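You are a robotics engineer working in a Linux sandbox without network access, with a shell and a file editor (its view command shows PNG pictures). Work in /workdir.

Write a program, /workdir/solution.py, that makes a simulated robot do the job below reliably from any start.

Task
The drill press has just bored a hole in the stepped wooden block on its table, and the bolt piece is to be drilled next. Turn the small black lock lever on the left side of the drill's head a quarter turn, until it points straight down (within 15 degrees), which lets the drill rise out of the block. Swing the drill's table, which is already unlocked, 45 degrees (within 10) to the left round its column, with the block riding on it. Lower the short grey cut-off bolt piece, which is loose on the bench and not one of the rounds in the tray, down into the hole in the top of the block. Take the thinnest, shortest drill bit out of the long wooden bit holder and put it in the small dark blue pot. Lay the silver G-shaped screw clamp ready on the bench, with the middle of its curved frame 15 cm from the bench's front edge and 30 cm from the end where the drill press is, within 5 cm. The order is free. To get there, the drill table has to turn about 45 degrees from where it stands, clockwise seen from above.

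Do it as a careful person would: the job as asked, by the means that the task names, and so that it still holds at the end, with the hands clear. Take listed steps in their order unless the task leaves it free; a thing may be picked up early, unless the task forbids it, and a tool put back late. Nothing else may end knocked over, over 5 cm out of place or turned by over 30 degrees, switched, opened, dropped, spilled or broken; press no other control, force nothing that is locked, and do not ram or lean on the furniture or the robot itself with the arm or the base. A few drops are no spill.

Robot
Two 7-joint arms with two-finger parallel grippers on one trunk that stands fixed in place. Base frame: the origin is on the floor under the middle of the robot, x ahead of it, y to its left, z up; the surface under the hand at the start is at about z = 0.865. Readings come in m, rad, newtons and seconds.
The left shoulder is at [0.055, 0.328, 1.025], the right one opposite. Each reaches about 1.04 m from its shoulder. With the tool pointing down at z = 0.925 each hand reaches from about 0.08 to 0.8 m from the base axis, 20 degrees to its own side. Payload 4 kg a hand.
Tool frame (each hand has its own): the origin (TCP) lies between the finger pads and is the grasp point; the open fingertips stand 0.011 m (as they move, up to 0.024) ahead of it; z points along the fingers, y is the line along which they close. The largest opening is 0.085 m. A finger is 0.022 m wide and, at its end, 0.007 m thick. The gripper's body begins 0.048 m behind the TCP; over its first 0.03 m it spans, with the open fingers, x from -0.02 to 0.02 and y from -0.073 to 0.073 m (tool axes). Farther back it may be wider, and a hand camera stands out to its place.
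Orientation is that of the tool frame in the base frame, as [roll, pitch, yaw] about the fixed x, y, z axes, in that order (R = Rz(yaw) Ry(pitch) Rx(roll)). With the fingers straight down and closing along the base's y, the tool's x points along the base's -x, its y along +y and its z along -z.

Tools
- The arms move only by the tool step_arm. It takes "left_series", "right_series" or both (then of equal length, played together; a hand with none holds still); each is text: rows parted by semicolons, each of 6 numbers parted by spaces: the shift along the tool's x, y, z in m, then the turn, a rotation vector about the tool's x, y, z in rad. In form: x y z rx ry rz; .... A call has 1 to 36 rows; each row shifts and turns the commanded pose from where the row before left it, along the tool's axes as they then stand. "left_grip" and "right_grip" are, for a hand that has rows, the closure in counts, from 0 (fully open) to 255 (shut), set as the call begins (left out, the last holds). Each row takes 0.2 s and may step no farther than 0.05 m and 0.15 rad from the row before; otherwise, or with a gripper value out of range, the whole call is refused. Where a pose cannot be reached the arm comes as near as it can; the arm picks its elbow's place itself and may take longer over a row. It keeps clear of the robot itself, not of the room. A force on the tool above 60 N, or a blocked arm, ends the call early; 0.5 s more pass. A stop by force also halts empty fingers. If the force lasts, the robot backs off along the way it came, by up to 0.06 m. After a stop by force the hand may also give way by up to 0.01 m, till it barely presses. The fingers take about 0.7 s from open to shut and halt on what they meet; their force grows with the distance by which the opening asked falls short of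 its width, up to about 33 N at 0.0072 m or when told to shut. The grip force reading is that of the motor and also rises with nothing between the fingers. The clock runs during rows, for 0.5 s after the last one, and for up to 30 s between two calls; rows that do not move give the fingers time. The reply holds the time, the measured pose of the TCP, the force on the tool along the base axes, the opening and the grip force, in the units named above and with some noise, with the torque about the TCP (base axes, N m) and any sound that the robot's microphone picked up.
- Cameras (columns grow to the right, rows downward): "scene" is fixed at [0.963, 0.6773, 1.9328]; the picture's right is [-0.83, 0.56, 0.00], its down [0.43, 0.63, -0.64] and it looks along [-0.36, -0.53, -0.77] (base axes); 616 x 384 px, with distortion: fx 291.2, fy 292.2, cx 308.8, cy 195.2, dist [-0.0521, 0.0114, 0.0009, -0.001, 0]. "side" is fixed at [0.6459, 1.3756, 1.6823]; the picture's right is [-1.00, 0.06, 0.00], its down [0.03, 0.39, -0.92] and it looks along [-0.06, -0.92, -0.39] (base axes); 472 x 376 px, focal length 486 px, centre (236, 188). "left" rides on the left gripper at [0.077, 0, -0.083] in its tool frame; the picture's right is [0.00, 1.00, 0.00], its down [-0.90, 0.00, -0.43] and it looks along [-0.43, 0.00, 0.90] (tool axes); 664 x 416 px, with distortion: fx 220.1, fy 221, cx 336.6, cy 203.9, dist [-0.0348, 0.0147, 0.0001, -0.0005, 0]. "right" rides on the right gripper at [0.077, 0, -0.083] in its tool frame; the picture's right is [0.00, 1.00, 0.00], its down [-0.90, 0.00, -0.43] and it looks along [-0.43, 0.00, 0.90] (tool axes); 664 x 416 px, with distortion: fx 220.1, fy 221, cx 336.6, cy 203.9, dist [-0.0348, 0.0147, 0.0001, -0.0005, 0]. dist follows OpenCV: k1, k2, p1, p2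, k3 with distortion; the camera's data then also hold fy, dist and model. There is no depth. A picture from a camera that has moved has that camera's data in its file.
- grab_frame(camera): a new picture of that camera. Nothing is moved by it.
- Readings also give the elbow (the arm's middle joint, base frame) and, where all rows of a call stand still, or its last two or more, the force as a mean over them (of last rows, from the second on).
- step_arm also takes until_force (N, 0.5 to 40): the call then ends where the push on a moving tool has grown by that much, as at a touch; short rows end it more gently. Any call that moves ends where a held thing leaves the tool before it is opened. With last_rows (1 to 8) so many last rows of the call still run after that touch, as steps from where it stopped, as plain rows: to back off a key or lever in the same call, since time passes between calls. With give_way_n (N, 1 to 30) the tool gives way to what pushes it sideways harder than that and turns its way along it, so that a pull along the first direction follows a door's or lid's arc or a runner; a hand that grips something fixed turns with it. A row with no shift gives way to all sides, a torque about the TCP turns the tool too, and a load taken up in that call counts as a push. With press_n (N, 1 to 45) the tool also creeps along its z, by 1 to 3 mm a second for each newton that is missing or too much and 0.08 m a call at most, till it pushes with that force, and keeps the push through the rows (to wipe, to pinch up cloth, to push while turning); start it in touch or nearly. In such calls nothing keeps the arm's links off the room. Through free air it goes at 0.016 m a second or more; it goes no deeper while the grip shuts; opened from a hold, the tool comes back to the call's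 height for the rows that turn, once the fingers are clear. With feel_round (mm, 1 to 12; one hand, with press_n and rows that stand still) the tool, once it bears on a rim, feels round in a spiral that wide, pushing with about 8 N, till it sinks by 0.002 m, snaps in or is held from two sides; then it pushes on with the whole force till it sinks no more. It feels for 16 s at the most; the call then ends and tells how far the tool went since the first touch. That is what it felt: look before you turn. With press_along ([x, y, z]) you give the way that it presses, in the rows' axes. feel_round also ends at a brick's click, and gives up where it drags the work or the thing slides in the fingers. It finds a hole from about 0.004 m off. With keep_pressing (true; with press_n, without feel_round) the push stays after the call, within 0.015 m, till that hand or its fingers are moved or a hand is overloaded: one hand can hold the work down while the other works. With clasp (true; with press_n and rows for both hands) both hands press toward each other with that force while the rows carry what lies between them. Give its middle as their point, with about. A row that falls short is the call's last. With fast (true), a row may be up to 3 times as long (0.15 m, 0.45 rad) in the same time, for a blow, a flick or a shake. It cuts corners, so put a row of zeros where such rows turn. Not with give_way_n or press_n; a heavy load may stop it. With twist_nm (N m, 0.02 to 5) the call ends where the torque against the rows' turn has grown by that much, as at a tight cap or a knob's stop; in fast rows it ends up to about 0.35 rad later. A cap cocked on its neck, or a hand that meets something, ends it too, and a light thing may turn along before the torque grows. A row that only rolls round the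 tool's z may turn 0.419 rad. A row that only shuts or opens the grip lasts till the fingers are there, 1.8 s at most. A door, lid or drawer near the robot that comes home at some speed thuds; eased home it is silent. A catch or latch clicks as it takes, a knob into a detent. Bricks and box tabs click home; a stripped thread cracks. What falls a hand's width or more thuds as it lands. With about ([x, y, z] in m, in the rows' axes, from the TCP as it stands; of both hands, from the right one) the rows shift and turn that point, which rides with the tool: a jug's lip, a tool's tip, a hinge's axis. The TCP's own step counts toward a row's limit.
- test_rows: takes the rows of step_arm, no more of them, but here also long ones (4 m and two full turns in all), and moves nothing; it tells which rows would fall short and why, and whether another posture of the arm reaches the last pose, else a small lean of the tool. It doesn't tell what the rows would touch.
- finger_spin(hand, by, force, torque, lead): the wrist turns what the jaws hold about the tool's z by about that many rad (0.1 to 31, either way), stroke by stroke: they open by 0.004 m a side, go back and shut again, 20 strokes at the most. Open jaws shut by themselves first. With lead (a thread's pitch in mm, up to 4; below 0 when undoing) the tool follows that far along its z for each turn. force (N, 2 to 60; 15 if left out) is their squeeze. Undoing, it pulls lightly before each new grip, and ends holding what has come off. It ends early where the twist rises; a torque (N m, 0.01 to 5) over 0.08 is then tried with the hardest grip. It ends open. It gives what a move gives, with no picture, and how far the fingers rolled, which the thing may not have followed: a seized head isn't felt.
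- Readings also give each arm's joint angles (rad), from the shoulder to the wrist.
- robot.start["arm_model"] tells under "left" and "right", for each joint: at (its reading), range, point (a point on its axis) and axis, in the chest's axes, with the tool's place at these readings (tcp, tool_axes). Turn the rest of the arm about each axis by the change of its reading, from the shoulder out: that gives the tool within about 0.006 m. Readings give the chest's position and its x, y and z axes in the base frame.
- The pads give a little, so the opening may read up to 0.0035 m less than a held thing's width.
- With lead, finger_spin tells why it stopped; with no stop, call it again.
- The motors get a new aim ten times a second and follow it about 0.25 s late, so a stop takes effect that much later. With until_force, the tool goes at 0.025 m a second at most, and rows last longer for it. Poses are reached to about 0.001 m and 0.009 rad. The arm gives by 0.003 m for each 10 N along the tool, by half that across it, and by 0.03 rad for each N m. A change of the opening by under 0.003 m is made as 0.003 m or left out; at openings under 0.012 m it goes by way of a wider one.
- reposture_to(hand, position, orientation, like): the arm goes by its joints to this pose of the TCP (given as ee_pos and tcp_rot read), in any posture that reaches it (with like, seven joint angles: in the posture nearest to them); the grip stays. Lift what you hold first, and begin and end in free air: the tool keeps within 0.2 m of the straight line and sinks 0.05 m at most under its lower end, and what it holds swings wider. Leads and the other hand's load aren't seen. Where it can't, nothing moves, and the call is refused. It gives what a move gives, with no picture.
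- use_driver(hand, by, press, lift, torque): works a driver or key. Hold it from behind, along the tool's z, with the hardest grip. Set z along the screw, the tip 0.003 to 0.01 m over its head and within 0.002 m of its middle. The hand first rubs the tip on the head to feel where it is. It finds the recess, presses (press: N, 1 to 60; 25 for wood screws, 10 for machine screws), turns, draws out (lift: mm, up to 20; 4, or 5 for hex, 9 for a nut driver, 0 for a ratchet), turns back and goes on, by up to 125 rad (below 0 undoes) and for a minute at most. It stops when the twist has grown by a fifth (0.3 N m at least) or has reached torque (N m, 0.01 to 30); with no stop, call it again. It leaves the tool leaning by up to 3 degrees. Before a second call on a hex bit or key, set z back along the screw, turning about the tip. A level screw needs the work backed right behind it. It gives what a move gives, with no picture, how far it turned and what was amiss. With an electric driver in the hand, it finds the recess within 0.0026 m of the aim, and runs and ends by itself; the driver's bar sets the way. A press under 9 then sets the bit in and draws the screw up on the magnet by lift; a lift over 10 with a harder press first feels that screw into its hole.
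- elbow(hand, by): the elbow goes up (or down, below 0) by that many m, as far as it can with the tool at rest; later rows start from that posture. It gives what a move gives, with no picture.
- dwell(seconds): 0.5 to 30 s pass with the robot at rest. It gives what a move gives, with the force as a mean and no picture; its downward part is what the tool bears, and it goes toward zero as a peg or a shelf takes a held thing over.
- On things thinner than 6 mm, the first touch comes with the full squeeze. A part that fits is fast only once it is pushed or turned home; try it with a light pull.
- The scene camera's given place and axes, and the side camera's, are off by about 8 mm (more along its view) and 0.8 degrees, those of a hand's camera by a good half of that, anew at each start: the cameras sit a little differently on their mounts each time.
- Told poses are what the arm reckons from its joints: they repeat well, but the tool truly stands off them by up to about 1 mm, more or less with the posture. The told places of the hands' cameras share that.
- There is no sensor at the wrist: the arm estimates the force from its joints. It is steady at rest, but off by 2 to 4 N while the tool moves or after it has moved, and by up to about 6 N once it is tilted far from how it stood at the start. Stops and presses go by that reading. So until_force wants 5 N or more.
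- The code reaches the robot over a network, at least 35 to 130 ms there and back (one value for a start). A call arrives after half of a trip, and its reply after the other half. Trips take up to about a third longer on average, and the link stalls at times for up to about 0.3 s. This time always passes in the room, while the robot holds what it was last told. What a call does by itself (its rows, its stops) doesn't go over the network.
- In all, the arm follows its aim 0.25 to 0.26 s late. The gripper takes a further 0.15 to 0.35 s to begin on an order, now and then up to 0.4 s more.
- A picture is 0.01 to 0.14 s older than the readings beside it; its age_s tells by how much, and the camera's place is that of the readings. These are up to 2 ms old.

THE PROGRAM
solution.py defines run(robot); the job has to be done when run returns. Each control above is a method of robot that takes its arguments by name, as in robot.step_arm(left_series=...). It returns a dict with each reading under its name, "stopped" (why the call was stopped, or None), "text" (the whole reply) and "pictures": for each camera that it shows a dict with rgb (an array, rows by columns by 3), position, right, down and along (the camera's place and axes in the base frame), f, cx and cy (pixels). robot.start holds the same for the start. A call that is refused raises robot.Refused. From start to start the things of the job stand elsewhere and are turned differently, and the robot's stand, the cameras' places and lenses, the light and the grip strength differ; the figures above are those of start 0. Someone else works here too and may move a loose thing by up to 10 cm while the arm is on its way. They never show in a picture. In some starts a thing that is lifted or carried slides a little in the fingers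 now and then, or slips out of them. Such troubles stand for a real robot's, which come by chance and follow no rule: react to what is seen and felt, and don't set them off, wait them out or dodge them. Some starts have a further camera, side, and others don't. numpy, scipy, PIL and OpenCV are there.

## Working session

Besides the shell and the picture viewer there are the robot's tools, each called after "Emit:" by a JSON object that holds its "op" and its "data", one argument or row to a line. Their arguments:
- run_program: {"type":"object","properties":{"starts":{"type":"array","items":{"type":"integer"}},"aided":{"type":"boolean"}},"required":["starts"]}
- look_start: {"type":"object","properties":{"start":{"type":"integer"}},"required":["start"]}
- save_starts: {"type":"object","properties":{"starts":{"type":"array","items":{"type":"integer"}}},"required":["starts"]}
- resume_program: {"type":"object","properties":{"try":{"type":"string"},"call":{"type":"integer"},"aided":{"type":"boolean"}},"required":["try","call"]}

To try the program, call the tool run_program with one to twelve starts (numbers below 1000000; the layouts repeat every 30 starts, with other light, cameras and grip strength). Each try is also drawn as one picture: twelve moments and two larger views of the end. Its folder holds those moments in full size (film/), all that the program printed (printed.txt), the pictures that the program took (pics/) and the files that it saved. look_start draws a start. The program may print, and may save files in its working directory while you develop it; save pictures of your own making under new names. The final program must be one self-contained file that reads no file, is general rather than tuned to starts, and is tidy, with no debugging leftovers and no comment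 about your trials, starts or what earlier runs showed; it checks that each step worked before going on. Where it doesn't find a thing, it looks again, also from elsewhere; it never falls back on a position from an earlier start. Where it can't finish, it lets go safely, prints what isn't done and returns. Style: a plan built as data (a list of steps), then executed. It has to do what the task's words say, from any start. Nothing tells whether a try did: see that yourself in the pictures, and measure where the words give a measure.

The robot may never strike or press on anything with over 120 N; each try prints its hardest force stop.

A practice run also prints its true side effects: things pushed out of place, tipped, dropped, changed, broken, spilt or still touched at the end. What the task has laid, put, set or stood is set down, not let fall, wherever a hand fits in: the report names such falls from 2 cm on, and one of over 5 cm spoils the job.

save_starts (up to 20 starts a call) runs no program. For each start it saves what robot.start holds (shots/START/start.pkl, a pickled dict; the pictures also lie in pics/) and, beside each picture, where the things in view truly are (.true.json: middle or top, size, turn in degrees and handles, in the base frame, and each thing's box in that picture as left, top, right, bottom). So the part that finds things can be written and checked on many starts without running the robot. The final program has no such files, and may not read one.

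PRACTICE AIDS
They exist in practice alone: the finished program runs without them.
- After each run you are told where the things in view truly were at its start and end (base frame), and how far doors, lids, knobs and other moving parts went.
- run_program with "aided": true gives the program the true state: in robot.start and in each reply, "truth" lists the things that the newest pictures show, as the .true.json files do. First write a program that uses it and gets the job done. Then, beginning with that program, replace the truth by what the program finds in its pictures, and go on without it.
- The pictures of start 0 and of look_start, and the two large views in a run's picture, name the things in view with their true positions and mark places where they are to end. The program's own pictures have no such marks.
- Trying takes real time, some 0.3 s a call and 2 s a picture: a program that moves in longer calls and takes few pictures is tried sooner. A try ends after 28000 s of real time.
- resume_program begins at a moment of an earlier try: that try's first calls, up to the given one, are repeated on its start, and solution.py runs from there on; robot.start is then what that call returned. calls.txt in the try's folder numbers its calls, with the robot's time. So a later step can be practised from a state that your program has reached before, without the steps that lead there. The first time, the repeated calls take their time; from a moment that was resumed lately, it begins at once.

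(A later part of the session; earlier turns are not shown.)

```bash
cd /workdir && cat p3_cam.py p4_fit.py
```

```text
# ---------------------------------------------------------------- pictures

class Mount:
    """How a hand camera truly sits (a shift and a turn in its own axes), and how it shows the bench's wood."""

    def __init__(self):
        self.error = np.zeros(6)
        self.wood = None
        self.shots, self.matches = [], []

    def add(self, shot):
        """Keep a shot, and correct the camera's place by the grain that it shares with earlier ones."""
        if self.wood is None:
            self.wood = wood_tint(shot)
        if len(self.matches) < 40:
            partners = sorted(self.shots, key=lambda old: norm(old.place - shot.place))
            for old in [old for old in partners if norm(old.place - shot.place) > 0.03][:4]:
                pixels = match_on_bench(old, shot)
                if len(pixels[0]) >= 8:
                    self.matches.append((old, shot, *pixels))
            if self.matches and self.matches[-1][1] is shot:
                self.calibrate()
        self.shots.append(shot)

    def calibrate(self):
        def misfit(values):
            self.error, z = values[:6], BENCH_HEIGHT + values[6]
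            gaps = [(a.on_level(u, z) - b.on_level(v, z))[:, :2].ravel() for a, b, u, v in self.matches]
            return np.r_[np.arcsinh(np.concatenate(gaps) / 0.001), values / ([0.003] * 3 + [0.005] * 3 + [0.0002])]

        self.error = least_squares(misfit, np.r_[self.error, 0], x_scale=0.001).x[:6]


def layer(compute, kept=12):
    """An image that is derived from a shot; it is kept only for the few shots that were used last."""
    return property(lru_cache(kept)(compute))


class Shot:
    """A hand camera's picture, with the camera's lens and place."""

    def __init__(self, picture, mount, tool, opening, blockers=()):
        self.pixels = np.array(picture["rgb"], np.uint8)
        self.mount, self.tool, self.opening, self.blockers = mount, tool, opening, blockers
        self.told_place = np.array(picture["position"], float)
        told = np.stack([picture["right"], picture["down"], picture["along"]], 1)
        self.told_axes = Rotation.from_matrix(told).as_matrix()
        self.focal = np.array([picture["f"], picture.get("fy", picture["f"])], float)
        self.centre = np.array([picture["cx"], picture["cy"]], float)
        self.lens = np.array(picture.get("dist", np.zeros(5)), float)

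    rgb = property(lambda self: self.pixels.astype(np.float32))
    place = property(lambda self: self.told_place + self.told_axes @ self.mount.error[:3])
    axes = property(lambda self: self.told_axes @ turn(self.mount.error[3:]))

    def distort(self, flat):
        k1, k2, p1, p2, k3 = self.lens
        x, y = flat[..., 0], flat[..., 1]
        r2 = x * x + y * y
        radial = 1 + r2 * (k1 + r2 * (k2 + r2 * k3))
        return np.stack([x * radial + 2 * p1 * x * y + p2 * (r2 + 2 * x * x),
                         y * radial + 2 * p2 * x * y + p1 * (r2 + 2 * y * y)], -1)

    def project(self, points):
        """Pixels (column, row) of points; far outside the picture for points behind the camera."""
        local = (np.asarray(points, float) - self.place) @ self.axes
        flat = np.where(local[..., 2:] > 0.005, local[..., :2] / np.maximum(local[..., 2:], 0.005), 3.0)
        return self.distort(np.clip(flat, -3, 3)) * self.focal + self.centre

    def rays(self, pixels):
        target = (np.asarray(pixels, float) - self.centre) / self.focal
        flat = target
        for _ in range(8):
            flat = np.clip(flat + target - self.distort(flat), -3, 3)
        return unit(np.concatenate([flat, np.ones_like(flat[..., :1])], -1)) @ self.axes.T

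    def on_level(self, pixels, z):
        """Where the rays through these pixels meet the level z."""
        rays = self.rays(pixels)
        return self.place + rays * ((z - self.place[2]) / np.minimum(rays[..., 2:], -1e-3))

    def from_tool(self, points):
        return self.tool[0] + np.asarray(points, float) @ self.tool[1].T

    @partial(layer, kept=40)
    def free(self):
        """1 where the hand's own parts and the other arm leave the view free, else 0."""
        half, tip = self.opening / 2, fingertip_reach(self.opening)
        parts = [corners((-0.0115, 0.0115), (half - 0.0005, half + 0.008), (tip + 0.001, tip - 0.04)),
                 corners((-0.01, 0.01), (half + 0.004, half + 0.015), (tip - 0.005, tip - 0.045)),
                 np.vstack([corners((-0.02, 0.02), (half, half + 0.03), (tip - 0.042,)),
                            corners((-0.02, 0.024), (0.004 + 0.3 * half, 0.078), (-0.066,))]),
                 corners((-0.03, 0.04), (0, 0.03), (-0.068, -0.075))]
        mask = np.ones(self.pixels.shape[:2], np.float32)
        for part, side in product(parts, (1, -1)):
            pixels = self.project(self.from_tool(part * [1, side, 1]))
            cv2.fillConvexPoly(mask, cv2.convexHull(np.round(pixels).astype(np.int32)), 0)
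        for centre, radius in self.blockers:
            if (centre - self.place) @ self.axes[:, 2] > radius + 0.01:
                pixels = self.project(centre + radius * unit(corners(*[(-2, -1, 1, 2)] * 3)))
                cv2.fillConvexPoly(mask, cv2.convexHull(np.round(pixels).astype(np.int32)), 0)
        return cv2.erode(mask, np.ones((3, 3)), borderValue=0)

    @layer
    def light(self):
        """Logarithm of the brightness."""
        return np.log(self.rgb.mean(2) + 8)

    @layer
    def tint(self):
        """Logarithms of red to green and of green to blue, less those of the bench's wood."""
        colour = np.log(cv2.GaussianBlur(self.rgb, (0, 0), 0.6) + 4)
        return colour[..., :2] - colour[..., 1:] - self.mount.wood

    @layer
    def grey(self):
        """0 for the colour of the bench's wood, near 1 for things without colour, more for blue."""
        return -self.tint.sum(2) / (0.75 * self.mount.wood.sum())

    steel = layer(lambda self: np.clip((self.grey - 0.2) / 0.5, 0, 1))
    blue = layer(lambda self: np.clip((self.grey - 1.25) / 0.3, 0, 1))
    red = layer(lambda self: np.clip((self.tint[..., 0] - 0.04) / 0.08, 0, 1) * (self.light > 3.3))

    @layer
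    def wood(self):
        """How much a pixel looks like the bare bench, from 0 to 1."""
        off = np.hypot(self.tint[..., 0] / 0.16, np.minimum(self.tint[..., 1], 0) / 0.24)
        return np.exp(-off ** 4) * np.clip((self.light - 3.3) / 0.5, 0, 1)

    @layer
    def bright_wood(self):
        """Like wood, but without the bench's shaded sides."""
        usual = np.median(self.light[self.wood > 0.9]) if self.wood.max() > 0.9 else 0.0
        return self.wood * np.clip((self.light - usual + 0.8) / 0.3, 0, 1).astype(np.float32)

    def darker(self, pixels, step):
        """How much darker a spot or line, narrower than so many pixels, is than its surroundings, from 0 to 1."""
        window = cv2.getStructuringElement(cv2.MORPH_ELLIPSE, (pixels, pixels))
        light = cv2.GaussianBlur(self.light, (0, 0), 0.4 + pixels / 45)
        return np.clip(cv2.morphologyEx(light, cv2.MORPH_BLACKHAT, window) / step, 0, 1)

    dark_spots = layer(lambda self: self.darker(27, 0.9))
    dark_lines = layer(lambda self: self.darker(9, 0.4))

    @partial(layer, kept=40)
    def odd(self):
        """How much a pixel stands out from its surroundings, in brightness or by lack of colour, from 0 to 1."""
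        open_view = np.where(self.free[..., None] > 0, self.pixels, cv2.medianBlur(self.pixels, 151))
        change = np.log((self.rgb + 6) / (cv2.medianBlur(open_view, 41) + np.float32(6)))
        return np.clip(1.7 * np.abs(change.mean(2)) + 3 * np.maximum(change[..., 2] - change[..., 0], 0) - 0.4, 0, 1)

    metal = layer(lambda self: self.steel * self.odd)

    @layer
    def edges(self):
        """Products xx, xy, yy of the slopes of brightness and tint."""
        layers = cv2.GaussianBlur(np.dstack([self.light, 0.8 * self.tint * np.clip(self.light - 3, 0, 1)[..., None]]),
                                  (0, 0), 0.7)
        x, y = (cv2.Scharr(layers, -1, *order, scale=1 / 32) for order in ((1, 0), (0, 1)))
        return np.dstack([(x * x).sum(2), (x * y).sum(2), (y * y).sum(2)])

    def sample(self, image, points):
        """The image's values where these points show, and whether they are in view."""
        pixels = self.project(points).astype(np.float32)
        shape, count = pixels.shape[:-1], pixels.size // 2
        pixels = np.resize(pixels, (count // 1024 + 1, 1024, 2))
        values, seen = (cv2.remap(source, pixels, None, cv2.INTER_LINEAR) for source in (image, self.free))
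        return (values.reshape(-1, *image.shape[2:])[:count].reshape(shape + image.shape[2:]),
                (seen.ravel()[:count] > 0.99).reshape(shape))


def wood_tint(shot):
    """The most common tint among the bright, warm pixels of a picture of the bench."""
    colour = np.log(cv2.GaussianBlur(shot.rgb, (0, 0), 1.5) + 4)
    tint = (colour[..., :2] - colour[..., 1:])[(shot.free > 0) & (colour[..., 0] > 4.2)]
    warm = tint[tint.sum(1) > 0.5]
    if len(warm) < 2000:
        raise Trouble("a hand's camera shows no wooden bench")
    return np.median(warm, 0).astype(np.float32)


def match_on_bench(first, second):
    """Pixel pairs at which two shots show the same spot of the bench's grain."""
    spacing, z = 0.0015, BENCH_HEIGHT
    middle = (first.place + second.place) / 2
    points = lattice(middle - (0.3, 0.5, 0), middle + (0.55, 0.5, 0), spacing, z)
    images, usable = [], np.ones(points.shape[:2], bool)
    for shot in (first, second):
        light, seen = shot.sample(shot.light, points)
        detail = cv2.GaussianBlur(light, (0, 0), 1.3) - cv2.GaussianBlur(light, (0, 0), 7)
        images.append(np.clip(128 + 900 * detail, 0, 255).astype(np.uint8))
        steep = (shot.place[2] - z) / norm(points - shot.place) > 0.5
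        usable &= cv2.blur((seen & steep & (shot.sample(shot.wood, points)[0] > 0.3)).astype(np.float32), (45, 45)) > 0.96
    spots = cv2.goodFeaturesToTrack(images[0], 150, 0.01, 14, mask=usable.astype(np.uint8), blockSize=15)
    if spots is None:
        return np.zeros((0, 2)), np.zeros((0, 2))
    moved = cv2.calcOpticalFlowPyrLK(*images, spots, None, winSize=(29, 29), maxLevel=2)[0]
    spots, moved = spots[:, 0], moved[:, 0]
    alike = np.array([cv2.matchTemplate(cv2.getRectSubPix(images[0], (29, 29), a), cv2.getRectSubPix(images[1], (29, 29), b),
                                        cv2.TM_CCOEFF_NORMED)[0, 0] for a, b in zip(spots, moved)]) > 0.7
    return tuple(shot.project(points[0, 0] + spacing * np.c_[at[alike, ::-1], np.zeros(alike.sum())])
                 for shot, at in ((first, spots), (second, moved)))


# ---------------------------------------------------------------- finding shapes in pictures
#
# A pattern tells how a thing looks. It is a list of (layer, weight, points): the points, given in the
# thing's frame, show where that layer of a Shot is 1 if the weight is positive, and 0 if it is negative.

def evidence(shots, name, points):
    """From 1 where all the shots show this layer at these points to -1 where none does; near shots count more."""
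    total, weights = 0.0, 0.0
    for shot in shots:
        values, seen = shot.sample(getattr(shot, name), points)
        weight = seen * np.minimum(0.16 / ((points - shot.place) ** 2).sum(-1), 2)
        total, weights = total + weight * (2 * values - 1), weights + weight
    return total / np.maximum(weights, 0.5)


def search(shots, pattern, middle, reach, spacing, yaws=(0.0,), count=1):
    """The best places for a pattern within reach (in x and y) of the middle, as pairs of score and frame."""
    half = int(max(norm(points[:, :2]).max() for _, _, points in pattern) / spacing) + 2
    margin = np.array(reach) + half * spacing
    ground = lattice(middle[:2] - margin, middle[:2] + margin, spacing, middle[2])
    whole = sum(abs(weight) for _, weight, _ in pattern)
    levels = {}
    for name, weight, points in pattern:
        for z in set(points[:, 2]):
            levels.setdefault((name, z), []).append((weight / whole / len(points), points[points[:, 2] == z]))
    images = {(name, z): evidence(shots, name, ground + z * UP).astype(np.float32) for name, z in levels}
    ground, best, best_yaw = ground[half:-half, half:-half], -np.inf, 0.0
    for yaw in yaws:
        score = 0.0
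        for level, parts in levels.items():
            kernel = np.zeros((2 * half + 1, 2 * half + 1), np.float32)
            for weight, points in parts:
                cells = np.round(points @ about_up(yaw).T / spacing).astype(int) + half
                np.add.at(kernel, (cells[:, 0], cells[:, 1]), weight)
            score = score + cv2.filter2D(images[level], -1, kernel)[half:-half, half:-half]
        best, best_yaw = np.maximum(score, best), np.where(score > best, yaw, best_yaw)
    peaks = np.argwhere(best == ndimage.maximum_filter(best, int(0.03 / spacing)))
    peaks = map(tuple, peaks[np.argsort(-best[tuple(peaks.T)])[:count]])
    return [(float(best[at]), Frame(ground[at].copy(), float(best_yaw[at]))) for at in peaks]


def visible_edges(shot, solids, screens=()):
    """Points on the solids' edges that nothing hides from this shot, and the normals of those edges in it."""
    points, directions = (np.vstack(part) for part in zip(*(solid.outline(shot.place) for solid in solids)))
    sight = points[:, None] + unit(shot.place - points)[:, None] * np.geomspace(0.003, 0.3, 24)[:, None]
    hidden = norm(sight - points[:, None]) < norm(shot.place - points)[:, None]
    hidden &= np.min([solid.distance(sight) for solid in (*solids, *screens)], 0) < -0.001
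    shown = ~hidden.any(1) & shot.sample(shot.light, points)[1]
    along = shot.project(points[shown] + 1e-4 * directions[shown]) - shot.project(points[shown])
    return points[shown], unit(along[:, ::-1] * [1, -1] + 1e-9)


def edge_strength(shot, points, normals):
    """How clearly an edge with these normals runs through each of the points, from 0 to 1."""
    products = shot.sample(shot.edges, points)[0]
    x, y = normals.T
    slope = np.sqrt(np.maximum((products * np.c_[x * x - y * y, 4 * x * y, y * y - x * x]).sum(-1), 0))
    return slope / (slope + 0.08)


def climb(score, spread, rounds=10, count=120):
    """The change, of about this spread in each part, that scores best, and its score."""
    random, best, spread = np.random.default_rng(0), np.zeros(len(spread)), np.array(spread, float)
    for done in range(rounds):
        trials = best + spread * random.normal(size=(count * (1 if done else 4), len(spread)))
        trials[0] = best
        values = score(trials)
        elite = trials[np.argsort(-values)[:8]]
        best, spread = elite[0], 0.3 * spread + 0.6 * np.sqrt(((elite - elite[0]) ** 2).mean(0))
    return best, float(values.max())


def fit(shots, frame, spread, solids=(), pattern=(), screens=()):
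    """Shift and turn a frame till the edges of the solids on it, and its pattern, match the shots.

    The spread tells how far off x, y, z and yaw may be. Gives the score, 1 at most, and the new frame.
    """
    views = [(shot, *visible_edges(shot, solids, screens)) for shot in shots] if solids else []
    whole = sum(abs(weight) for _, weight, _ in pattern) + bool(solids)

    def score(changes):
        turns = np.swapaxes(turn(np.radians(changes[:, 3:]) * UP), 1, 2)

        def carry(points):
            return (points - frame.origin) @ turns + frame.origin + changes[:, None, :3]

        total = np.zeros(len(changes))
        for shot, points, normals in views:
            total += edge_strength(shot, carry(points), normals).sum(1) / max(sum(len(view[1]) for view in views), 10)
        for name, weight, points in pattern:
            total += weight * evidence(shots, name, carry(frame.to_base(points))).mean(1)
        return total / whole

    change, value = climb(score, spread)
    return value, replace(frame, origin=frame.origin + change[:3], yaw=frame.yaw + change[3])


def sharpness(shots, solids, screens=()):
    """How well the edges of solids show in the shots, from 0 to 1."""
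    strengths = [edge_strength(shot, *visible_edges(shot, solids, screens)) for shot in shots]
    return float(np.concatenate(strengths).sum() / max(sum(map(len, strengths)), 10))


def silhouette(shots, solid):
    """How well a rod stands out in the shots while nothing close round it does, 1 at most."""
    radius, half = solid.rounding, (solid.high[2] - solid.low[2]) / 2
    middle, axis = solid.middle, solid.frame.axes[:, 2]
    total, weights = 0.0, 1e-6
    for shot in shots:
        sight, distance = unit(middle - shot.place), norm(middle - shot.place)
        side = unit(np.cross(axis, sight) + 1e-9)
        plane = np.array([np.cross(sight, side), side, sight])
        reach = half * abs(axis @ plane[0]) + radius * abs(axis @ sight)
        x, y = np.array([reach, radius]) + 0.001 + 2.5 * distance / shot.focal[0]
        body = corners(np.linspace(-0.8, 0.8, 9) * reach, (-0.4 * radius, 0.4 * radius), (0,))
        inside, body_seen = shot.sample(shot.odd, middle + body @ plane)
        around, seen = shot.sample(shot.odd, middle + border(x, y, 0, 0.001) @ plane)
        weight = body_seen.all() * seen.mean() / distance ** 2
        total, weights = total + weight * (inside.mean() - 2 * (seen * around ** 2).mean()), weights + weight
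    return total / weights


def presence(shots, solid):
    """How much anything stands out in the shots along the axis of a rod, or close beside it, from 0 to 1."""
    shots = sorted(shots, key=lambda shot: norm(shot.place - solid.middle))[:20]
    lines = corners((0,), (-0.002, 0, 0.002), np.linspace(solid.low[2], solid.high[2], 12))
    return float(evidence(shots, "odd", solid.frame.to_base(lines)).reshape(3, -1).mean(1).max() + 1) / 2


def likeness(shot, pattern, frame):
    """How well those parts of a pattern match that are in view, from -1 to 1."""
    total, in_view = 0.0, 0.0
    for name, weight, points in pattern:
        values, seen = shot.sample(getattr(shot, name), frame.to_base(points))
        total, in_view = total + weight * ((2 * values - 1) * seen).mean(), in_view + abs(weight) * seen.mean()
    return total / max(in_view, 0.25 * sum(abs(weight) for _, weight, _ in pattern))


@dataclass
class Kind:
    """How to know a thing: its pattern, its solids in a frame, their least scores, and the steps of a search."""
    pattern: list
    solids: object
    least: tuple
    spacing: float
    yaws: tuple = (0.0,)
    fallen: bool = False

    spread = property(lambda self: (self.spacing, self.spacing, 0, max(np.diff(self.yaws), default=0) / 2))

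    def refine(self, shots, frame):
        """Correct a frame that is nearly right; gives the scores of pattern and edges too."""
        score, frame = fit(shots, frame, self.spread, pattern=self.pattern) if self.pattern else (1.0, frame)
        edges, frame = fit(shots, frame, self.spread, self.solids(frame)) if self.solids else (1.0, frame)
        return (score, edges), frame

    def candidates(self, shots, middle, reach, count=3, yaw=0.0):
        """The likeliest frames within reach of the middle, each with how far it passes the least scores."""
        found = []
        for _, frame in search(shots, self.pattern, middle, np.broadcast_to(reach, 2), self.spacing,
                               yaw + np.array(self.yaws), count):
            scores, frame = self.refine(shots, replace(frame, fallen=self.fallen))
            surplus = [score - least for score, least in zip(scores, self.least)]
            found.append((min(surplus) + 0.1 * sum(surplus) * bool(self.solids), frame))
        return sorted(found, key=lambda pair: -pair[0])

    def recheck(self, shot, frame):
        """The corrected frame, if a close shot that may show only a part of the thing still shows it there."""
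        (_, edges, *_), frame = self.refine([shot], frame)
        score = likeness(shot, self.pattern, frame) if self.pattern else sharpness([shot], self.solids(frame)[:1])
        return frame if score > self.least[0] - 0.15 and (not self.solids or edges > self.least[1] - 0.1) else None


class SmallRod(Kind):
    """A kind whose silhouette is scored too. Where it lies, its pattern keeps the fit off its shadow's edges."""

    def refine(self, shots, frame):
        score, frame = fit(shots, frame, self.spread, pattern=self.pattern)
        frame = fit(shots, frame, self.spread, self.solids(frame), self.pattern if self.fallen else ())[1]
        return (score, sharpness(shots, self.solids(frame)), silhouette(shots, *self.solids(frame))), frame
```

```bash
cd /workdir && cat p5_things.py; cat dv.py; cat dev.py
```

```text
# ---------------------------------------------------------------- the things on the bench

# The bench's frame stands at its front corner by the drill, with x toward the wall and y along its front edge.
BENCH_SIZE = (0.9, 1.44)
BENCH = Kind([("bright_wood", 2, rectangle((0.003, 0.003), (0.015, 0.6), 0, 0.006)),
              ("bright_wood", -2, rectangle((-0.015, 0.003), (-0.003, 0.6), 0, 0.006)),
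              ("bright_wood", 2, rectangle((0.003, 0.003), (0.3, 0.015), 0, 0.006)),
              ("bright_wood", -2, rectangle((0.003, -0.015), (0.3, -0.003), 0, 0.006))],
             None, (0.6,), 0.005, range(-20, 21, 2))


def bench_room(frame):
    """The bench, the layers over it that small things and larger tools take up, and the wall with its lamp."""
    depth, length = BENCH_SIZE
    layers = {"bench": 0.0, "clutter": 0.035, "tools": 0.075}
    room = {name: [Solid(frame, (0, 0, -1), (depth, length, height))] for name, height in layers.items()}
    room["wall"] = [Solid(frame, (depth, -2, -1), (2, 3, 2)), Solid(frame, (depth - 0.14, 0.85, 0), (2, 3, 2)),
                    Solid(frame, (0.1, -2, 0.76), (2, 3, 2))]
    return room


def drill_foot(frame):
    """The base plate and the column, in a frame at the column's foot that is turned like the bench's."""
    return [Solid(frame, (-0.235, -0.087, 0), (0.056, 0.087, 0.031), 0.02), rod(frame, 0.023, 0, 0.4)]


def drill_table(frame):
    """The table, in a frame at the column's foot that turns with it."""
    return [Solid(frame, (-0.216, -0.082, 0.111), (-0.047, 0.082, 0.122))]


def drill_head(frame):
    """The head, its belt cover, spring cap and lever hub, and the column, in a frame at the lock lever's pivot."""
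    return [Solid(frame, (-0.046, -0.105, -0.007), (0.184, -0.021, 0.085), 0.008),
            Solid(frame, (-0.045, -0.126, 0.091), (0.334, 0.0, 0.146), 0.038),
            rod(frame.moved((0.049, 0, 0.028), 90, 90), 0.023, -0.019, -0.005),
            rod(frame.moved(yaw=90, lean=90), 0.0075, -0.018, 0.009),
            rod(frame.moved(COLUMN_FROM_LEVER), 0.023, 0.2, 0.385)]


def drill_fittings(frame):
    """The buttons, cover knob, feed handles, motor, chuck and drill, and the air above, in the head's frame."""
    return [Solid(frame, (-0.062, -0.105, -0.007), (0, -0.028, 0.09)), Solid(frame, (0.095, 0, 0.11), (0.125, 0.03, 0.145)),
            Solid(frame, (-0.085, -0.195, -0.13), (0.18, -0.105, 0.19)), rod(frame.moved((0.272, -0.063, 0)), 0.06, -0.08, 0.09),
            rod(frame.moved(QUILL_FROM_LEVER), 0.022, -0.15, 0), rod(frame.moved(QUILL_FROM_LEVER), 0.005, -0.22, 0),
            Solid(frame, (-0.045, -0.195, 0.146), (0.334, 0, 0.6))]


def lock_lever(frame, angle):
    """The lever, in the head's frame, when it is turned down from level by this angle."""
    along = frame.moved(yaw=180, lean=90 + angle)
    return [rod(along, 0.007, 0.028, 0.06), rod(along, 0.0035, 0.006, 0.028)]


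def block(frame):
    """The stepped block, in a frame at the mouth of its hole."""
    return [Solid(frame, (-0.025, -0.079, -0.046), (0.025, 0.092, -0.024)),
            Solid(frame, (-0.025, -0.029, -0.024), (0.025, 0.032, 0))]


COLUMN_FROM_LEVER = np.array([0.142, -0.063, -0.405])
QUILL_FROM_LEVER = np.array([0.012, -0.063, 0])
BLOCK_TOP = 0.168
HOLE = [("dark_spots", 1, np.vstack([circle(0.0015, 0, 6), circle(0.0037, 0)])), ("dark_spots", -1, circle(0.0066, 0, 24))]
DRILL = Kind([("steel", 1.5, rectangle((-0.225, -0.06), (0.045, 0.07), 0.015, 0.01)),
              ("steel", 2.5, stroke([(-0.227, -0.06), (-0.227, 0.074), (0.04, 0.078)], 0.015)),
              ("steel", -3, stroke([(-0.252, -0.07), (-0.252, 0.102), (0.04, 0.102)], 0.015)),
              ("steel", -1, stroke([(-0.265, -0.07), (-0.265, 0.115), (0.04, 0.115)], 0.015))],
             lambda frame: drill_foot(frame) + drill_table(frame), (0.6, 0.25), 0.006, range(-30, 31, 3))

# The holder's frame stands under its thinnest bit. Its row of bits runs along -y: slot, width and length.
BITS = ((0, 0.003, 0.061), (1, 0.004, 0.075), (2, 0.005, 0.086), (3, 0.006, 0.093), (4, 0.007, 0.109),
        (5, 0.008, 0.117), (7, 0.010, 0.133), (8, 0.011, 0.142))
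BIT_FOOT, BIT_SPACING = 0.008, 0.034


def holder(frame):
    return [Solid(frame, (-0.027, -0.297, 0), (0.027, 0.025, 0.031))] + [
        rod(frame.moved((0, -BIT_SPACING * slot, BIT_FOOT)), width / 2, 0.023, length) for slot, width, length in BITS[1:]]


HOLDER = Kind([("red", 3, rectangle((-0.025, -0.29), (0.025, 0.02), 0.015, 0.005)),
               ("red", -2, stroke([(0.045, 0.04), (0.045, -0.312), (-0.045, -0.312), (-0.045, 0.04), (0.045, 0.04)], 0.015)),
               ("red", -0.5, rectangle((-0.02, 0.033), (0.02, 0.05), 0.015)),
               ("red", -0.5, rectangle((-0.02, -0.322), (0.02, -0.305), 0.015))],
              lambda frame: holder(frame)[:1], (0.4, 0.2), 0.006, range(-90, 90, 5))
BIT_RADIUS, BIT_LENGTH = BITS[0][1] / 2, BITS[0][2]
BIT = Kind([], lambda frame: [rod(frame, BIT_RADIUS, 0.027, BIT_LENGTH), *holder(frame.moved((0, 0, -BIT_FOOT)))],
           (0.29, 0.25), 0.0015)

POT_RADIUS, POT_HEIGHT, POT_FLOOR = 0.026, 0.05, 0.007
POT = Kind([("steel", 3, np.vstack([circle(0.008, 0.05, 6), circle(0.019, 0.05)])), ("blue", -1.5, circle(0.015, 0.05)),
            ("steel", -3, circle(0.04, 0.035, 24)), ("blue", -1.5, circle(0.045, 0.025)), ("blue", 2, circle(0.024, 0.005))],
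           lambda frame: [rod(frame, POT_RADIUS, 0, POT_HEIGHT)], (0.3, 0.5), 0.004)

BOLT_RADIUS, BOLT_LENGTH = 0.00475, 0.027
BOLT = SmallRod([("metal", 3, circle(0.002, BOLT_LENGTH, 6)), ("metal", -2, circle(0.010, BOLT_LENGTH)),
                 ("metal", -1, circle(0.018, BOLT_LENGTH)), ("metal", -1, circle(0.012, 0))],
                lambda frame: [rod(frame, BOLT_RADIUS, 0, BOLT_LENGTH)], (0.75, 0.38, 0.5), 0.002)

# The clamp's frame stands in the middle of its G, with x toward the spine and the screw's handle toward -y.
CLAMP_BOW = [(-0.04, -0.067), (-0.02, -0.069), (0.015, -0.072), (0.034, -0.06), (0.039, -0.03),
             (0.039, 0.03), (0.034, 0.06), (0.015, 0.072), (-0.02, 0.069), (-0.04, 0.065)]
CLAMP_SCREW = [(-0.037, -0.01), (-0.037, -0.15)]
CLAMP = Kind([("steel", 1.5, stroke(CLAMP_BOW, 0.016)), ("steel", 1, stroke(CLAMP_SCREW, 0.016)),
              ("steel", 1, stroke([(0.029, -0.055), (0.029, 0.055), (0.046, 0.04), (0.046, -0.04)], 0.016)),
              ("steel", -1.5, stroke([(-0.02, -0.051), (0.018, -0.051), (0.018, 0.051), (-0.04, 0.051)], 0.016)),
              ("steel", -1.5, stroke([(-0.02, -0.088), (0.025, -0.088), (0.058, -0.05), (0.058, 0.05), (0.025, 0.088),
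                                      (-0.04, 0.086)], 0.016)),
              ("steel", -0.5, stroke([(-0.05, -0.09), (-0.05, -0.135), (-0.024, -0.135), (-0.024, -0.09)], 0.016))],
             None, (0.6,), 0.004, range(-180, 180, 5))


def clamp(frame):
    return [Solid(frame, (-0.048, -0.08, 0), (0.05, 0.08, 0.025), 0.015), Solid(frame, (-0.045, -0.16, 0), (-0.03, 0, 0.02)),
            Solid(frame, (-0.078, -0.156, 0), (0.003, -0.144, 0.02))]


def fallen_rod(radius, length, least, spacing, step):
    """The kind of a rod that lies flat. Its frame stands under its middle, with x along it."""
    half = length / 2
    pattern = [("odd", 1, rectangle((0.002 - half, -0.4 * radius), (half - 0.002, 0.4 * radius), radius, 0.002)),
               ("odd", -1, border(half + 0.005, radius + 0.005, radius, 0.002)),
               *(("odd", -0.3, rectangle((end * (half + 0.004), -radius / 2), (end * (half + 0.007), radius / 2), radius))
                 for end in (1, -1))]
    return SmallRod(pattern, lambda frame: [rod(frame.moved((0, 0, radius), lean=90), radius, -half, half)],
                    least, spacing, range(0, 180, step), True)


KINDS = {  # as a thing is at first, and as it is once it has fallen over
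    "holder": [HOLDER], "clamp": [CLAMP], "pot": [POT],
    "bolt": [BOLT, fallen_rod(BOLT_RADIUS, BOLT_LENGTH, (0.8, 0.38, 0.7), 0.002, 12)],
    "bit": [BIT, fallen_rod(BIT_RADIUS, BIT_LENGTH, (0.75, 0.35, 0.65), 0.0012, 4)]}
SHAPES = {"drill": lambda frame: drill_foot(frame) + [rod(frame, 0.04, 0, 0.16)],
          "table": lambda frame: drill_table(frame) + [Solid(frame, (-0.14, -0.03, 0.085), (0.09, 0.03, 0.12))],
          "head": lambda frame: drill_head(frame) + drill_fittings(frame),
          "bit": lambda frame: [rod(frame, BIT_RADIUS, 0, BIT_LENGTH)],
          "block": block, "holder": holder, "clamp": clamp, "pot": POT.solids, "bolt": BOLT.solids}


def rod_balls(radius, length, foot, pitch):
    return np.array([[*(foot + along * UP @ aim(0, pitch)), radius] for along in np.arange(radius, length, 0.008)])


def upright_hold(name, radius, length, pad, height, pitch, cost):
    """The hold on an upright rod whose axis passes through this point of the pads at this height over its foot."""
    foot = np.array(pad) - height * UP @ aim(0, pitch)
    grasps = [(np.zeros(3), azimuth, 0, 0) for azimuth in range(0, 360, 12)]
    return Hold(name, 2 * radius, foot, pitch, rod_balls(radius, length, foot, pitch), grasps, cost)


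def fallen_hold(name, radius, length, pinch, pitch, cost):
    """The hold on a lying rod that the fingertips' lower corners pinch this far from its foot.

    With a pitch from 90 on, lowering the wrist by a quarter turn stands the rod up. The fingers may
    also come down askew; they turn the rod as they shut.
    """
    axes, side = aim(0, pitch), 1 if pitch >= 90 else -1
    foot = np.array([0.011 * side, 0, fingertip_reach(2 * radius)]) + (radius * UP - side * pinch * heading(0)) @ axes
    grasps = [((length / 2 - pinch) * heading(end) + pinch * heading(end + skew) + radius * UP,
               end + skew + 90 + 90 * side, 90 * side, abs(skew) / 15) for end in (0, 180) for skew in (0, 20, -20, 40, -40)]
    return Hold(name, 2 * radius, foot, pitch - 90 * side, rod_balls(radius, length, foot, pitch - 90 * side), grasps, cost, side > 0)


def clamp_hold(point, width, azimuth, pitch, cost):
    """The hold across the clamp's frame at this point, with the hand leaning along it."""
    axes = aim(azimuth, pitch)
    place = np.array([*point, 0.004 + 0.011 * np.cos(np.radians(pitch))]) - 0.023 * axes[:, 2]
    outline = np.vstack([stroke(CLAMP_BOW, 0.015, 0.025), stroke(CLAMP_SCREW, 0.015, 0.025)])
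    balls = np.c_[(outline - place) @ axes, np.full(len(outline), 0.012)]
    return Hold("clamp", width, -place @ axes, pitch, balls, [(np.zeros(3), azimuth, 0, 0)], cost + (90 - pitch) / 40)


HOLDS = {  # as in KINDS
    "bolt": [[upright_hold("bolt", BOLT_RADIUS, BOLT_LENGTH, (-0.009, 0, 0.0215), 0.0175, *choice)
              for choice in ((50, 0), (40, 0.8), (62, 0.8), (76, 1.6))],
             [fallen_hold("bolt", BOLT_RADIUS, BOLT_LENGTH, *choice)
              for choice in ((0.036, 90, 0), (0.035, 97, 0.5), (0.017, 75, 0.5), (0.015, 60, 0.5), (0.0135, 46, 1))]],
    "bit": [[upright_hold("bit", BIT_RADIUS, BIT_LENGTH, (-0.006, 0, 0.019), 0.052, *choice)
             for choice in ((42, 0), (30, 0.5), (20, 1))],
            [fallen_hold("bit", BIT_RADIUS, BIT_LENGTH, *choice)
             for choice in ((0.064, 90, 0), (0.057, 97, 1), (0.054, 112, 6), (0.032, 75, 0), (0.031, 60, 0.5), (0.03, 46, 1))]],
    "clamp": [[clamp_hold(point, width, along + flip, pitch, cost)
               for point, width, along, cost in (((0.037, -0.02), 0.025, 90, 0), ((-0.002, -0.071), 0.019, 0, 2))
               for pitch in (90, 75, 60) for flip in (0, 180)]]}
import json,pickle,sys,time,os,glob
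import numpy as np
for f in sorted(glob.glob('/workdir/p[0-9]_*.py')): exec(compile(open(f).read(),f,'exec'))
np.set_printoptions(precision=4,suppress=True,linewidth=200)
from mont import mont
def load(run,cal='saved'):
    mounts={h:Mount() for h in HANDS}; out=[]
    with open(glob.glob(f'/workdir/runs/{run}*/shots.pkl')[0],'rb') as f:
        while True:
            try: r=pickle.load(f)
            except EOFError: break
            h,p,pl,ax,op=r[:5]
            s=Shot(p,mounts[h],(pl,ax),op,r[5] if len(r)>5 else ()); s.hand=h; out.append(s)
            if len(r)>5: s.truth,s.tag,s.err=r[6:9]
            if cal=='fit': mounts[h].add(s)
            else:
                if mounts[h].wood is None: mounts[h].wood=wood_tint(s)
                if len(r)>5: mounts[h].error=s.err
    return out
def bgr(s,k=1):
    im=np.clip(s.rgb if hasattr(s,'rgb') else s,0,255).astype(np.uint8)
    im=np.ascontiguousarray(im[...,::-1]) if im.ndim==3 else cv2.cvtColor(im,cv2.COLOR_GRAY2BGR)
    return cv2.resize(im,None,fx=k,fy=k,interpolation=cv2.INTER_CUBIC) if k!=1 else im
def poly(im,s,pts,k=1,col=(0,255,0),closed=False):
    pts=np.array(pts,float)
    if closed: pts=np.vstack([pts,pts[:1]])
    P=np.concatenate([np.linspace(a,b,8) for a,b in zip(pts,pts[1:])]); u=s.project(P)
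    if np.abs(u).max()<1100: cv2.polylines(im,[np.round(((u+.5)*k-.5)*16).astype(np.int32)],False,col,1,cv2.LINE_AA,4)
def wire(im,s,so,k=1,col=(0,255,0)):
    l,h,r=np.array(so.low),np.array(so.high),so.rounding; ring=[]
    for (cx,cy),a0 in zip([(h[0]-r,h[1]-r),(l[0]+r,h[1]-r),(l[0]+r,l[1]+r),(h[0]-r,l[1]+r)],(0,90,180,270)):
        ring+=[np.array([cx,cy,0])+r*heading(a0+a) for a in((0,30,60,90) if r else (0,))]
    ring=np.array(ring)
    for z in(l[2],h[2]): poly(im,s,so.frame.to_base(ring+[0,0,z]),k,col,True)
    for p in ring[::max(1,len(ring)//4)]: poly(im,s,so.frame.to_base([p+[0,0,l[2]],p+[0,0,h[2]]]),k,col)
def mark(im,s,p,k=1,col=(0,0,255),r=4):
    for u in np.atleast_2d(s.project(p)):
        if np.abs(u).max()<2000: cv2.circle(im,tuple(np.round(((u+.5)*k-.5)*16).astype(int).tolist()),int(r*16),col,1,cv2.LINE_AA,4)
def tri(obs):
    A=np.zeros((3,3));b=np.zeros(3)
    for s,u in obs:
        r=s.rays(u); M=np.eye(3)-np.outer(r,r); A+=M; b+=M@s.place
    p=np.linalg.solve(A,b); return p,[float(norm(s.project(p)-u).round(1)) for s,u in obs]
def loadpics(run,hand,mount=None,opening=0.085):
    mount=mount or Mount(); out=[]
    for f in sorted(glob.glob(f'/workdir/runs/{run}*/pics/*_{hand}.png')):
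        p=json.load(open(f[:-3]+'json')); p['rgb']=cv2.imread(f)[...,::-1]; s=Shot(p,mount,None,opening); s.name=os.path.basename(f)[:3]; s.hand=hand
        t=np.radians(25.5); M=np.array([[0,1,0],[-np.cos(t),0,-np.sin(t)],[-np.sin(t),0,np.cos(t)]]); R=s.told_axes@M
        s.tool=(s.told_place-R@CAMERA_PLACE,R); out.append(s)
    return out

def post(foot,r,h): return rod(Frame(np.array(foot,float)),r,0,h)
def dots(im,s,pts,k=1,col=(0,255,0)):
    for u in s.project(pts):
        if np.abs(u).max()<2000: cv2.circle(im,tuple(np.round(((u+.5)*k-.5)*16).astype(int).tolist()),8,col,-1,cv2.LINE_AA,4)
def crop(im,s,p,k,w,h=None):
    h=h or w; u=(s.project(p)+.5)*k; return cv2.getRectSubPix(im,(int(w*k),int(h*k)),(float(u[0]),float(u[1])))
def escore(shots,solids,screens=()):
    t=0;n=0
    for s in shots:
        try: p,nm=visible_edges(s,solids,screens)
        except Exception: continue
        if not len(p): continue
        pr=s.sample(s.edges,p)[0]; x,y=nm.T; ac=(pr*np.c_[x*x,2*x*y,y*y]).sum(1); sl=np.sqrt(np.maximum(2*ac-pr[:,0]-pr[:,2],0)); t+=(sl/(sl+.08)).sum(); n+=len(p)
    return t/max(n,1)
def dims(sets,x,make,steps=(0.002,0.001,0.0005),rng=3):
    x=np.array(x,float)
    f=lambda x: np.mean([escore(sh,*make(F,x)) for sh,F in sets])
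    for st in steps:
        for i in range(len(x)):
            c=[x+np.eye(len(x))[i]*st*k for k in range(-rng,rng+1)]; v=[f(y) for y in c]; x=c[int(np.argmax(v))]
    return x,max(v)
def shift_of(n):
    import tr; return np.array(tr.truth(n%30)['workbench']['top'])-[0.65,0.54,0.865]
def draw(s,solids,k=2,screens=()):
    im=bgr(s,k); dots(im,s,visible_edges(s,solids,screens)[0],k); return im
import json,pickle,sys,time,os,traceback
import numpy as np
import dv
from dv import *
np.set_printoptions(precision=4,suppress=True,linewidth=200)
def patch(robot):
    if 'arm_model' not in robot.start: robot.start['arm_model']=pickle.load(open('/workdir/shots/0/start.pkl','rb'))['arm_model']
CN=[0,0]; LOGF=['log.txt']
def LOG(*a):
    with open(LOGF[0],'a') as f: print('[%d %.0fs]'%(CN[0],CN[1]),*a,file=f)
def wrapf(owner,name,fmt):
    f=getattr(owner,name) if not isinstance(owner,dict) else owner[name]
    def g(*a,**k):
        t=time.process_time(); r=f(*a,**k)
        try:
            m=fmt(r,*a,**k)
            if m: LOG('  '+name,m,'cpu%.1f'%(time.process_time()-t))
        except Exception as e: LOG('logerr',name,repr(e))
        return r
    if isinstance(owner,dict): owner[name]=g
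    else: setattr(owner,name,g)
NAMES=dict(bolt='cut-off bolt piece',pot='dip pot',clamp='rusty screw clamp',bit='3 mm drill bit',block='holding block bore',holder='3 mm drill bit',head='quill lock lever',table='drill table',drill='drill table')
WATCH={'cut-off bolt piece':'bolt','dip pot':'pot','rusty screw clamp':'clamp','3 mm drill bit':'bit','holding block bore':'block'}
LAST={}; TRACK=[False]
def watch(c,r):
    if 'truth' in r: c.truth={t['name']:t for t in r['truth']}
    for t in r.get('truth',()):
        n=WATCH.get(t['name'])
        if not n: continue
        p=np.array(t.get('centre',t.get('top'))); held=next((a for a in c.arms.values() if a.hold and a.hold.name==n),None)
        if held: LOG('  HELD',n,(((p-held.place)@held.axes)*1000).round(0),'vs foot',((p-held.foot)*1000).round(0),'tilt',t.get('tilt'),'yaw',t.get('yaw'),'w %.4f'%held.opening,'T',held.read('torque').round(2) if n=='clamp' else '')
        elif n in LAST and norm(p-LAST[n])>0.005: LOG('  MOVED',n,LAST[n],'->',p,'tilt',t.get('tilt'),'yaw',t.get('yaw'))
        LAST[n]=p
class Spy:
    def __init__(s,robot): s.robot=robot; s.start=robot.start; s.Refused=robot.Refused; s.cell=None
    def __getattr__(s,control):
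        def f(**a):
            c=s.cell; CN[0]+=1
            try: r=getattr(s.robot,control)(**a)
            except s.Refused as e: LOG('REFUSED',control,str(e)[:150]); raise
            if 't' in r: CN[1]=r['t']; c.reading=r
            watch(c,r)
            if control in('step_arm','reposture_to'):
                h='left' if 'left_series' in a or a.get('hand')=='left' else 'right'; arm=c.arms[h]
                ex={k:v for k,v in r.items() if not k.startswith(('left_','right_','chest')) and 'allow a turn' not in k and k not in('t','stopped','text','pictures','truth','arm_model','stops so far')}
                LOG(control[:4],h[0],arm.place.round(4),'F',arm.read('force').round(1),'w %.4f f%.0f'%(arm.opening,arm.read('finger_force')),{k:v for k,v in a.items() if k not in('left_series','right_series','hand','position','like','orientation','press_along')} or '',r['stopped'] or '',ex or '')
                if TRACK[0] and arm.hold: CN[0]+=1; watch(c,s.robot.grab_frame(camera=h))
            return r
        return f
_init=Cell.__init__
def init(self,robot):
    spy=Spy(robot); spy.cell=self; _init(self,spy)
Cell.__init__=init
def vs(job,name,f):
    t=(getattr(job.cell,'truth',None) or {}).get(NAMES[name])
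    if not t: return ''
    if name=='head': return 'true pivot %s now %s'%(t['pivot'],t['now'])
    if name in('table','drill'): return 'err %s now %s'%(((f.origin-t['pivot'])[:2]*1000).round(1),t['now'])
    p=np.array(t.get('centre',t.get('top'))); return 'err %s true %s yaw %s tilt %s'%(((f.origin-p)[:2]*1000).round(1),p,t.get('yaw'),t.get('tilt'))
def azp(ax): return 'az %.0f p %.0f'%(bearing(np.cross(UP,ax[:,1])),np.degrees(np.arctan2(-ax[2,2],ax[2,0])))
wrapf(Scene,'note',lambda r,j,n,f:'%s %s %.1f %s %s'%(n,f.origin,f.yaw,'FALLEN' if f.fallen else '',vs(j,n,f)))
wrapf(Scene,'sightings',lambda r,j,n,sh,m,re:'%s n=%d '%(n,len(sh))+' '.join('%.2f@%s%s'%(a,b.origin.round(3),'F'*b.fallen) for a,b in r[:3]))
wrapf(Arm,'reach',lambda r,a,w,l:'%s %d ways %s cost %.1f q %s'%(a.hand[0],len(w),azp(r.poses[-1][1]),r.cost,a.q.round(1)))
wrapf(Arm,'reposture',lambda r,a,w,l:'REPOSTURE '+a.hand)
wrapf(Job,'best_hold',lambda r,j,n,*a:'%s %s'%(n,r and (r[0].hand,r[1].pitch)))
wrapf(Scene,'see_head',lambda r,j:'lever %s up %s'%(j.lever_angle,j.drill_is_up))
wrapf(dv.__dict__,'collar_height',lambda r,*a:'%.3f'%r)
wrapf(dv.__dict__,'likeness',lambda r,*a:'%.2f'%r)
for _n in('is_over_pot','shows_bit','shows_bolt'): wrapf(dv.__dict__,_n,lambda r,*a:str(r))
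wrapf(Kind,'recheck',lambda r,*a:'ok' if r else 'FAILED')
wrapf(dv.__dict__,'fit',lambda r,sh,f,sp,solids=(),pattern=(),screens=():'%.2f d=%s %.1f'%(r[0],((r[1].origin-f.origin)*1000).round(1),r[1].yaw-f.yaw) if sys._getframe(3).f_code.co_name!='candidates' else None)
_look=Arm.look
def look(self):
    s=_look(self); c=self.cell; fr=sys._getframe(1)
    tag=[]
    while fr and fr.f_code.co_name not in('run','do'): tag.append(fr.f_code.co_name); fr=fr.f_back
    tag='/'.join(t for t in tag[::-1] if t not in('g','observe','<listcomp>','execute','know'))
    pic=dict(rgb=s.rgb.astype(np.uint8),position=s.told_place,right=s.told_axes[:,0],down=s.told_axes[:,1],along=s.told_axes[:,2],f=s.focal[0],fy=s.focal[1],cx=s.centre[0],cy=s.centre[1],dist=s.lens)
    with open('shots.pkl','ab') as f: pickle.dump((self.hand,pic,self.place,self.axes,self.opening,s.blockers,getattr(c,'truth',None),'%d %s'%(CN[0],tag),self.mount.error.copy()),f)
    LOG('look',tag); return s
Arm.look=look
_plan=dv.plan
def logged_plan(job):
    steps=_plan(job)
    for s in steps:
        def do(f=s.do,n=s.name):
            LOG('=====',n)
            try: f()
            except Trouble as e: LOG('TROUBLE',e); raise
            except Exception: LOG('CRASH',traceback.format_exc()); raise
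        s.do=do
    rec=job.recover
    def recover():
        try: rec()
        except Exception: LOG('RECOVER FAILED',traceback.format_exc()); raise
    job.recover=recover
    return steps
dv.plan=logged_plan

# ---- practice only: let a held thing fall at chosen places, to test the recovery
DROPS={}
def next_drops():
    import fcntl
    try:
        with open('/workdir/drops.json','r+') as f:
            fcntl.flock(f,fcntl.LOCK_EX); q=json.load(f); d=q.pop(0) if q else {}; f.seek(0); f.truncate(); json.dump(q,f)
    except FileNotFoundError: d={}
    DROPS.clear(); DROPS.update(d); LOG('DROPS',d); return d
_pick=Job.pick
def pick(job,name,later):
    arm=_pick(job,name,later)
    if DROPS.get(name):
        ref,x,y,z=DROPS[name].pop(0); p=job.at[ref].to_base((x,y,z)); LOG('DROPPING',name,ref,p)
        arm.reach([Way([arm.hold.pose(p,az,t)]) for az in range(0,360,15) for t in((0,) if arm.hold.foot_is_free else (90,-90))],Limits(0.03,(),arm.hold))
        arm.step([np.zeros(6)]*3,0.03); arm.step([np.zeros(6)]*5,0)
    return arm
Job.pick=pick
def run(robot,only=None):
    d=next_drops(); job=Job(robot); steps=dv.plan(job)
    if d:
        for s in steps: s.tries+=2*sum(map(len,d.values()))
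    if d.get('only'): steps=[s for s in steps if s.name.split()[0] in d['only']]
    u=execute(steps,job.recover); import resource; LOG('rss',resource.getrusage(resource.RUSAGE_SELF).ru_maxrss//1024,'cpu',time.process_time()); print('undone',u)
```

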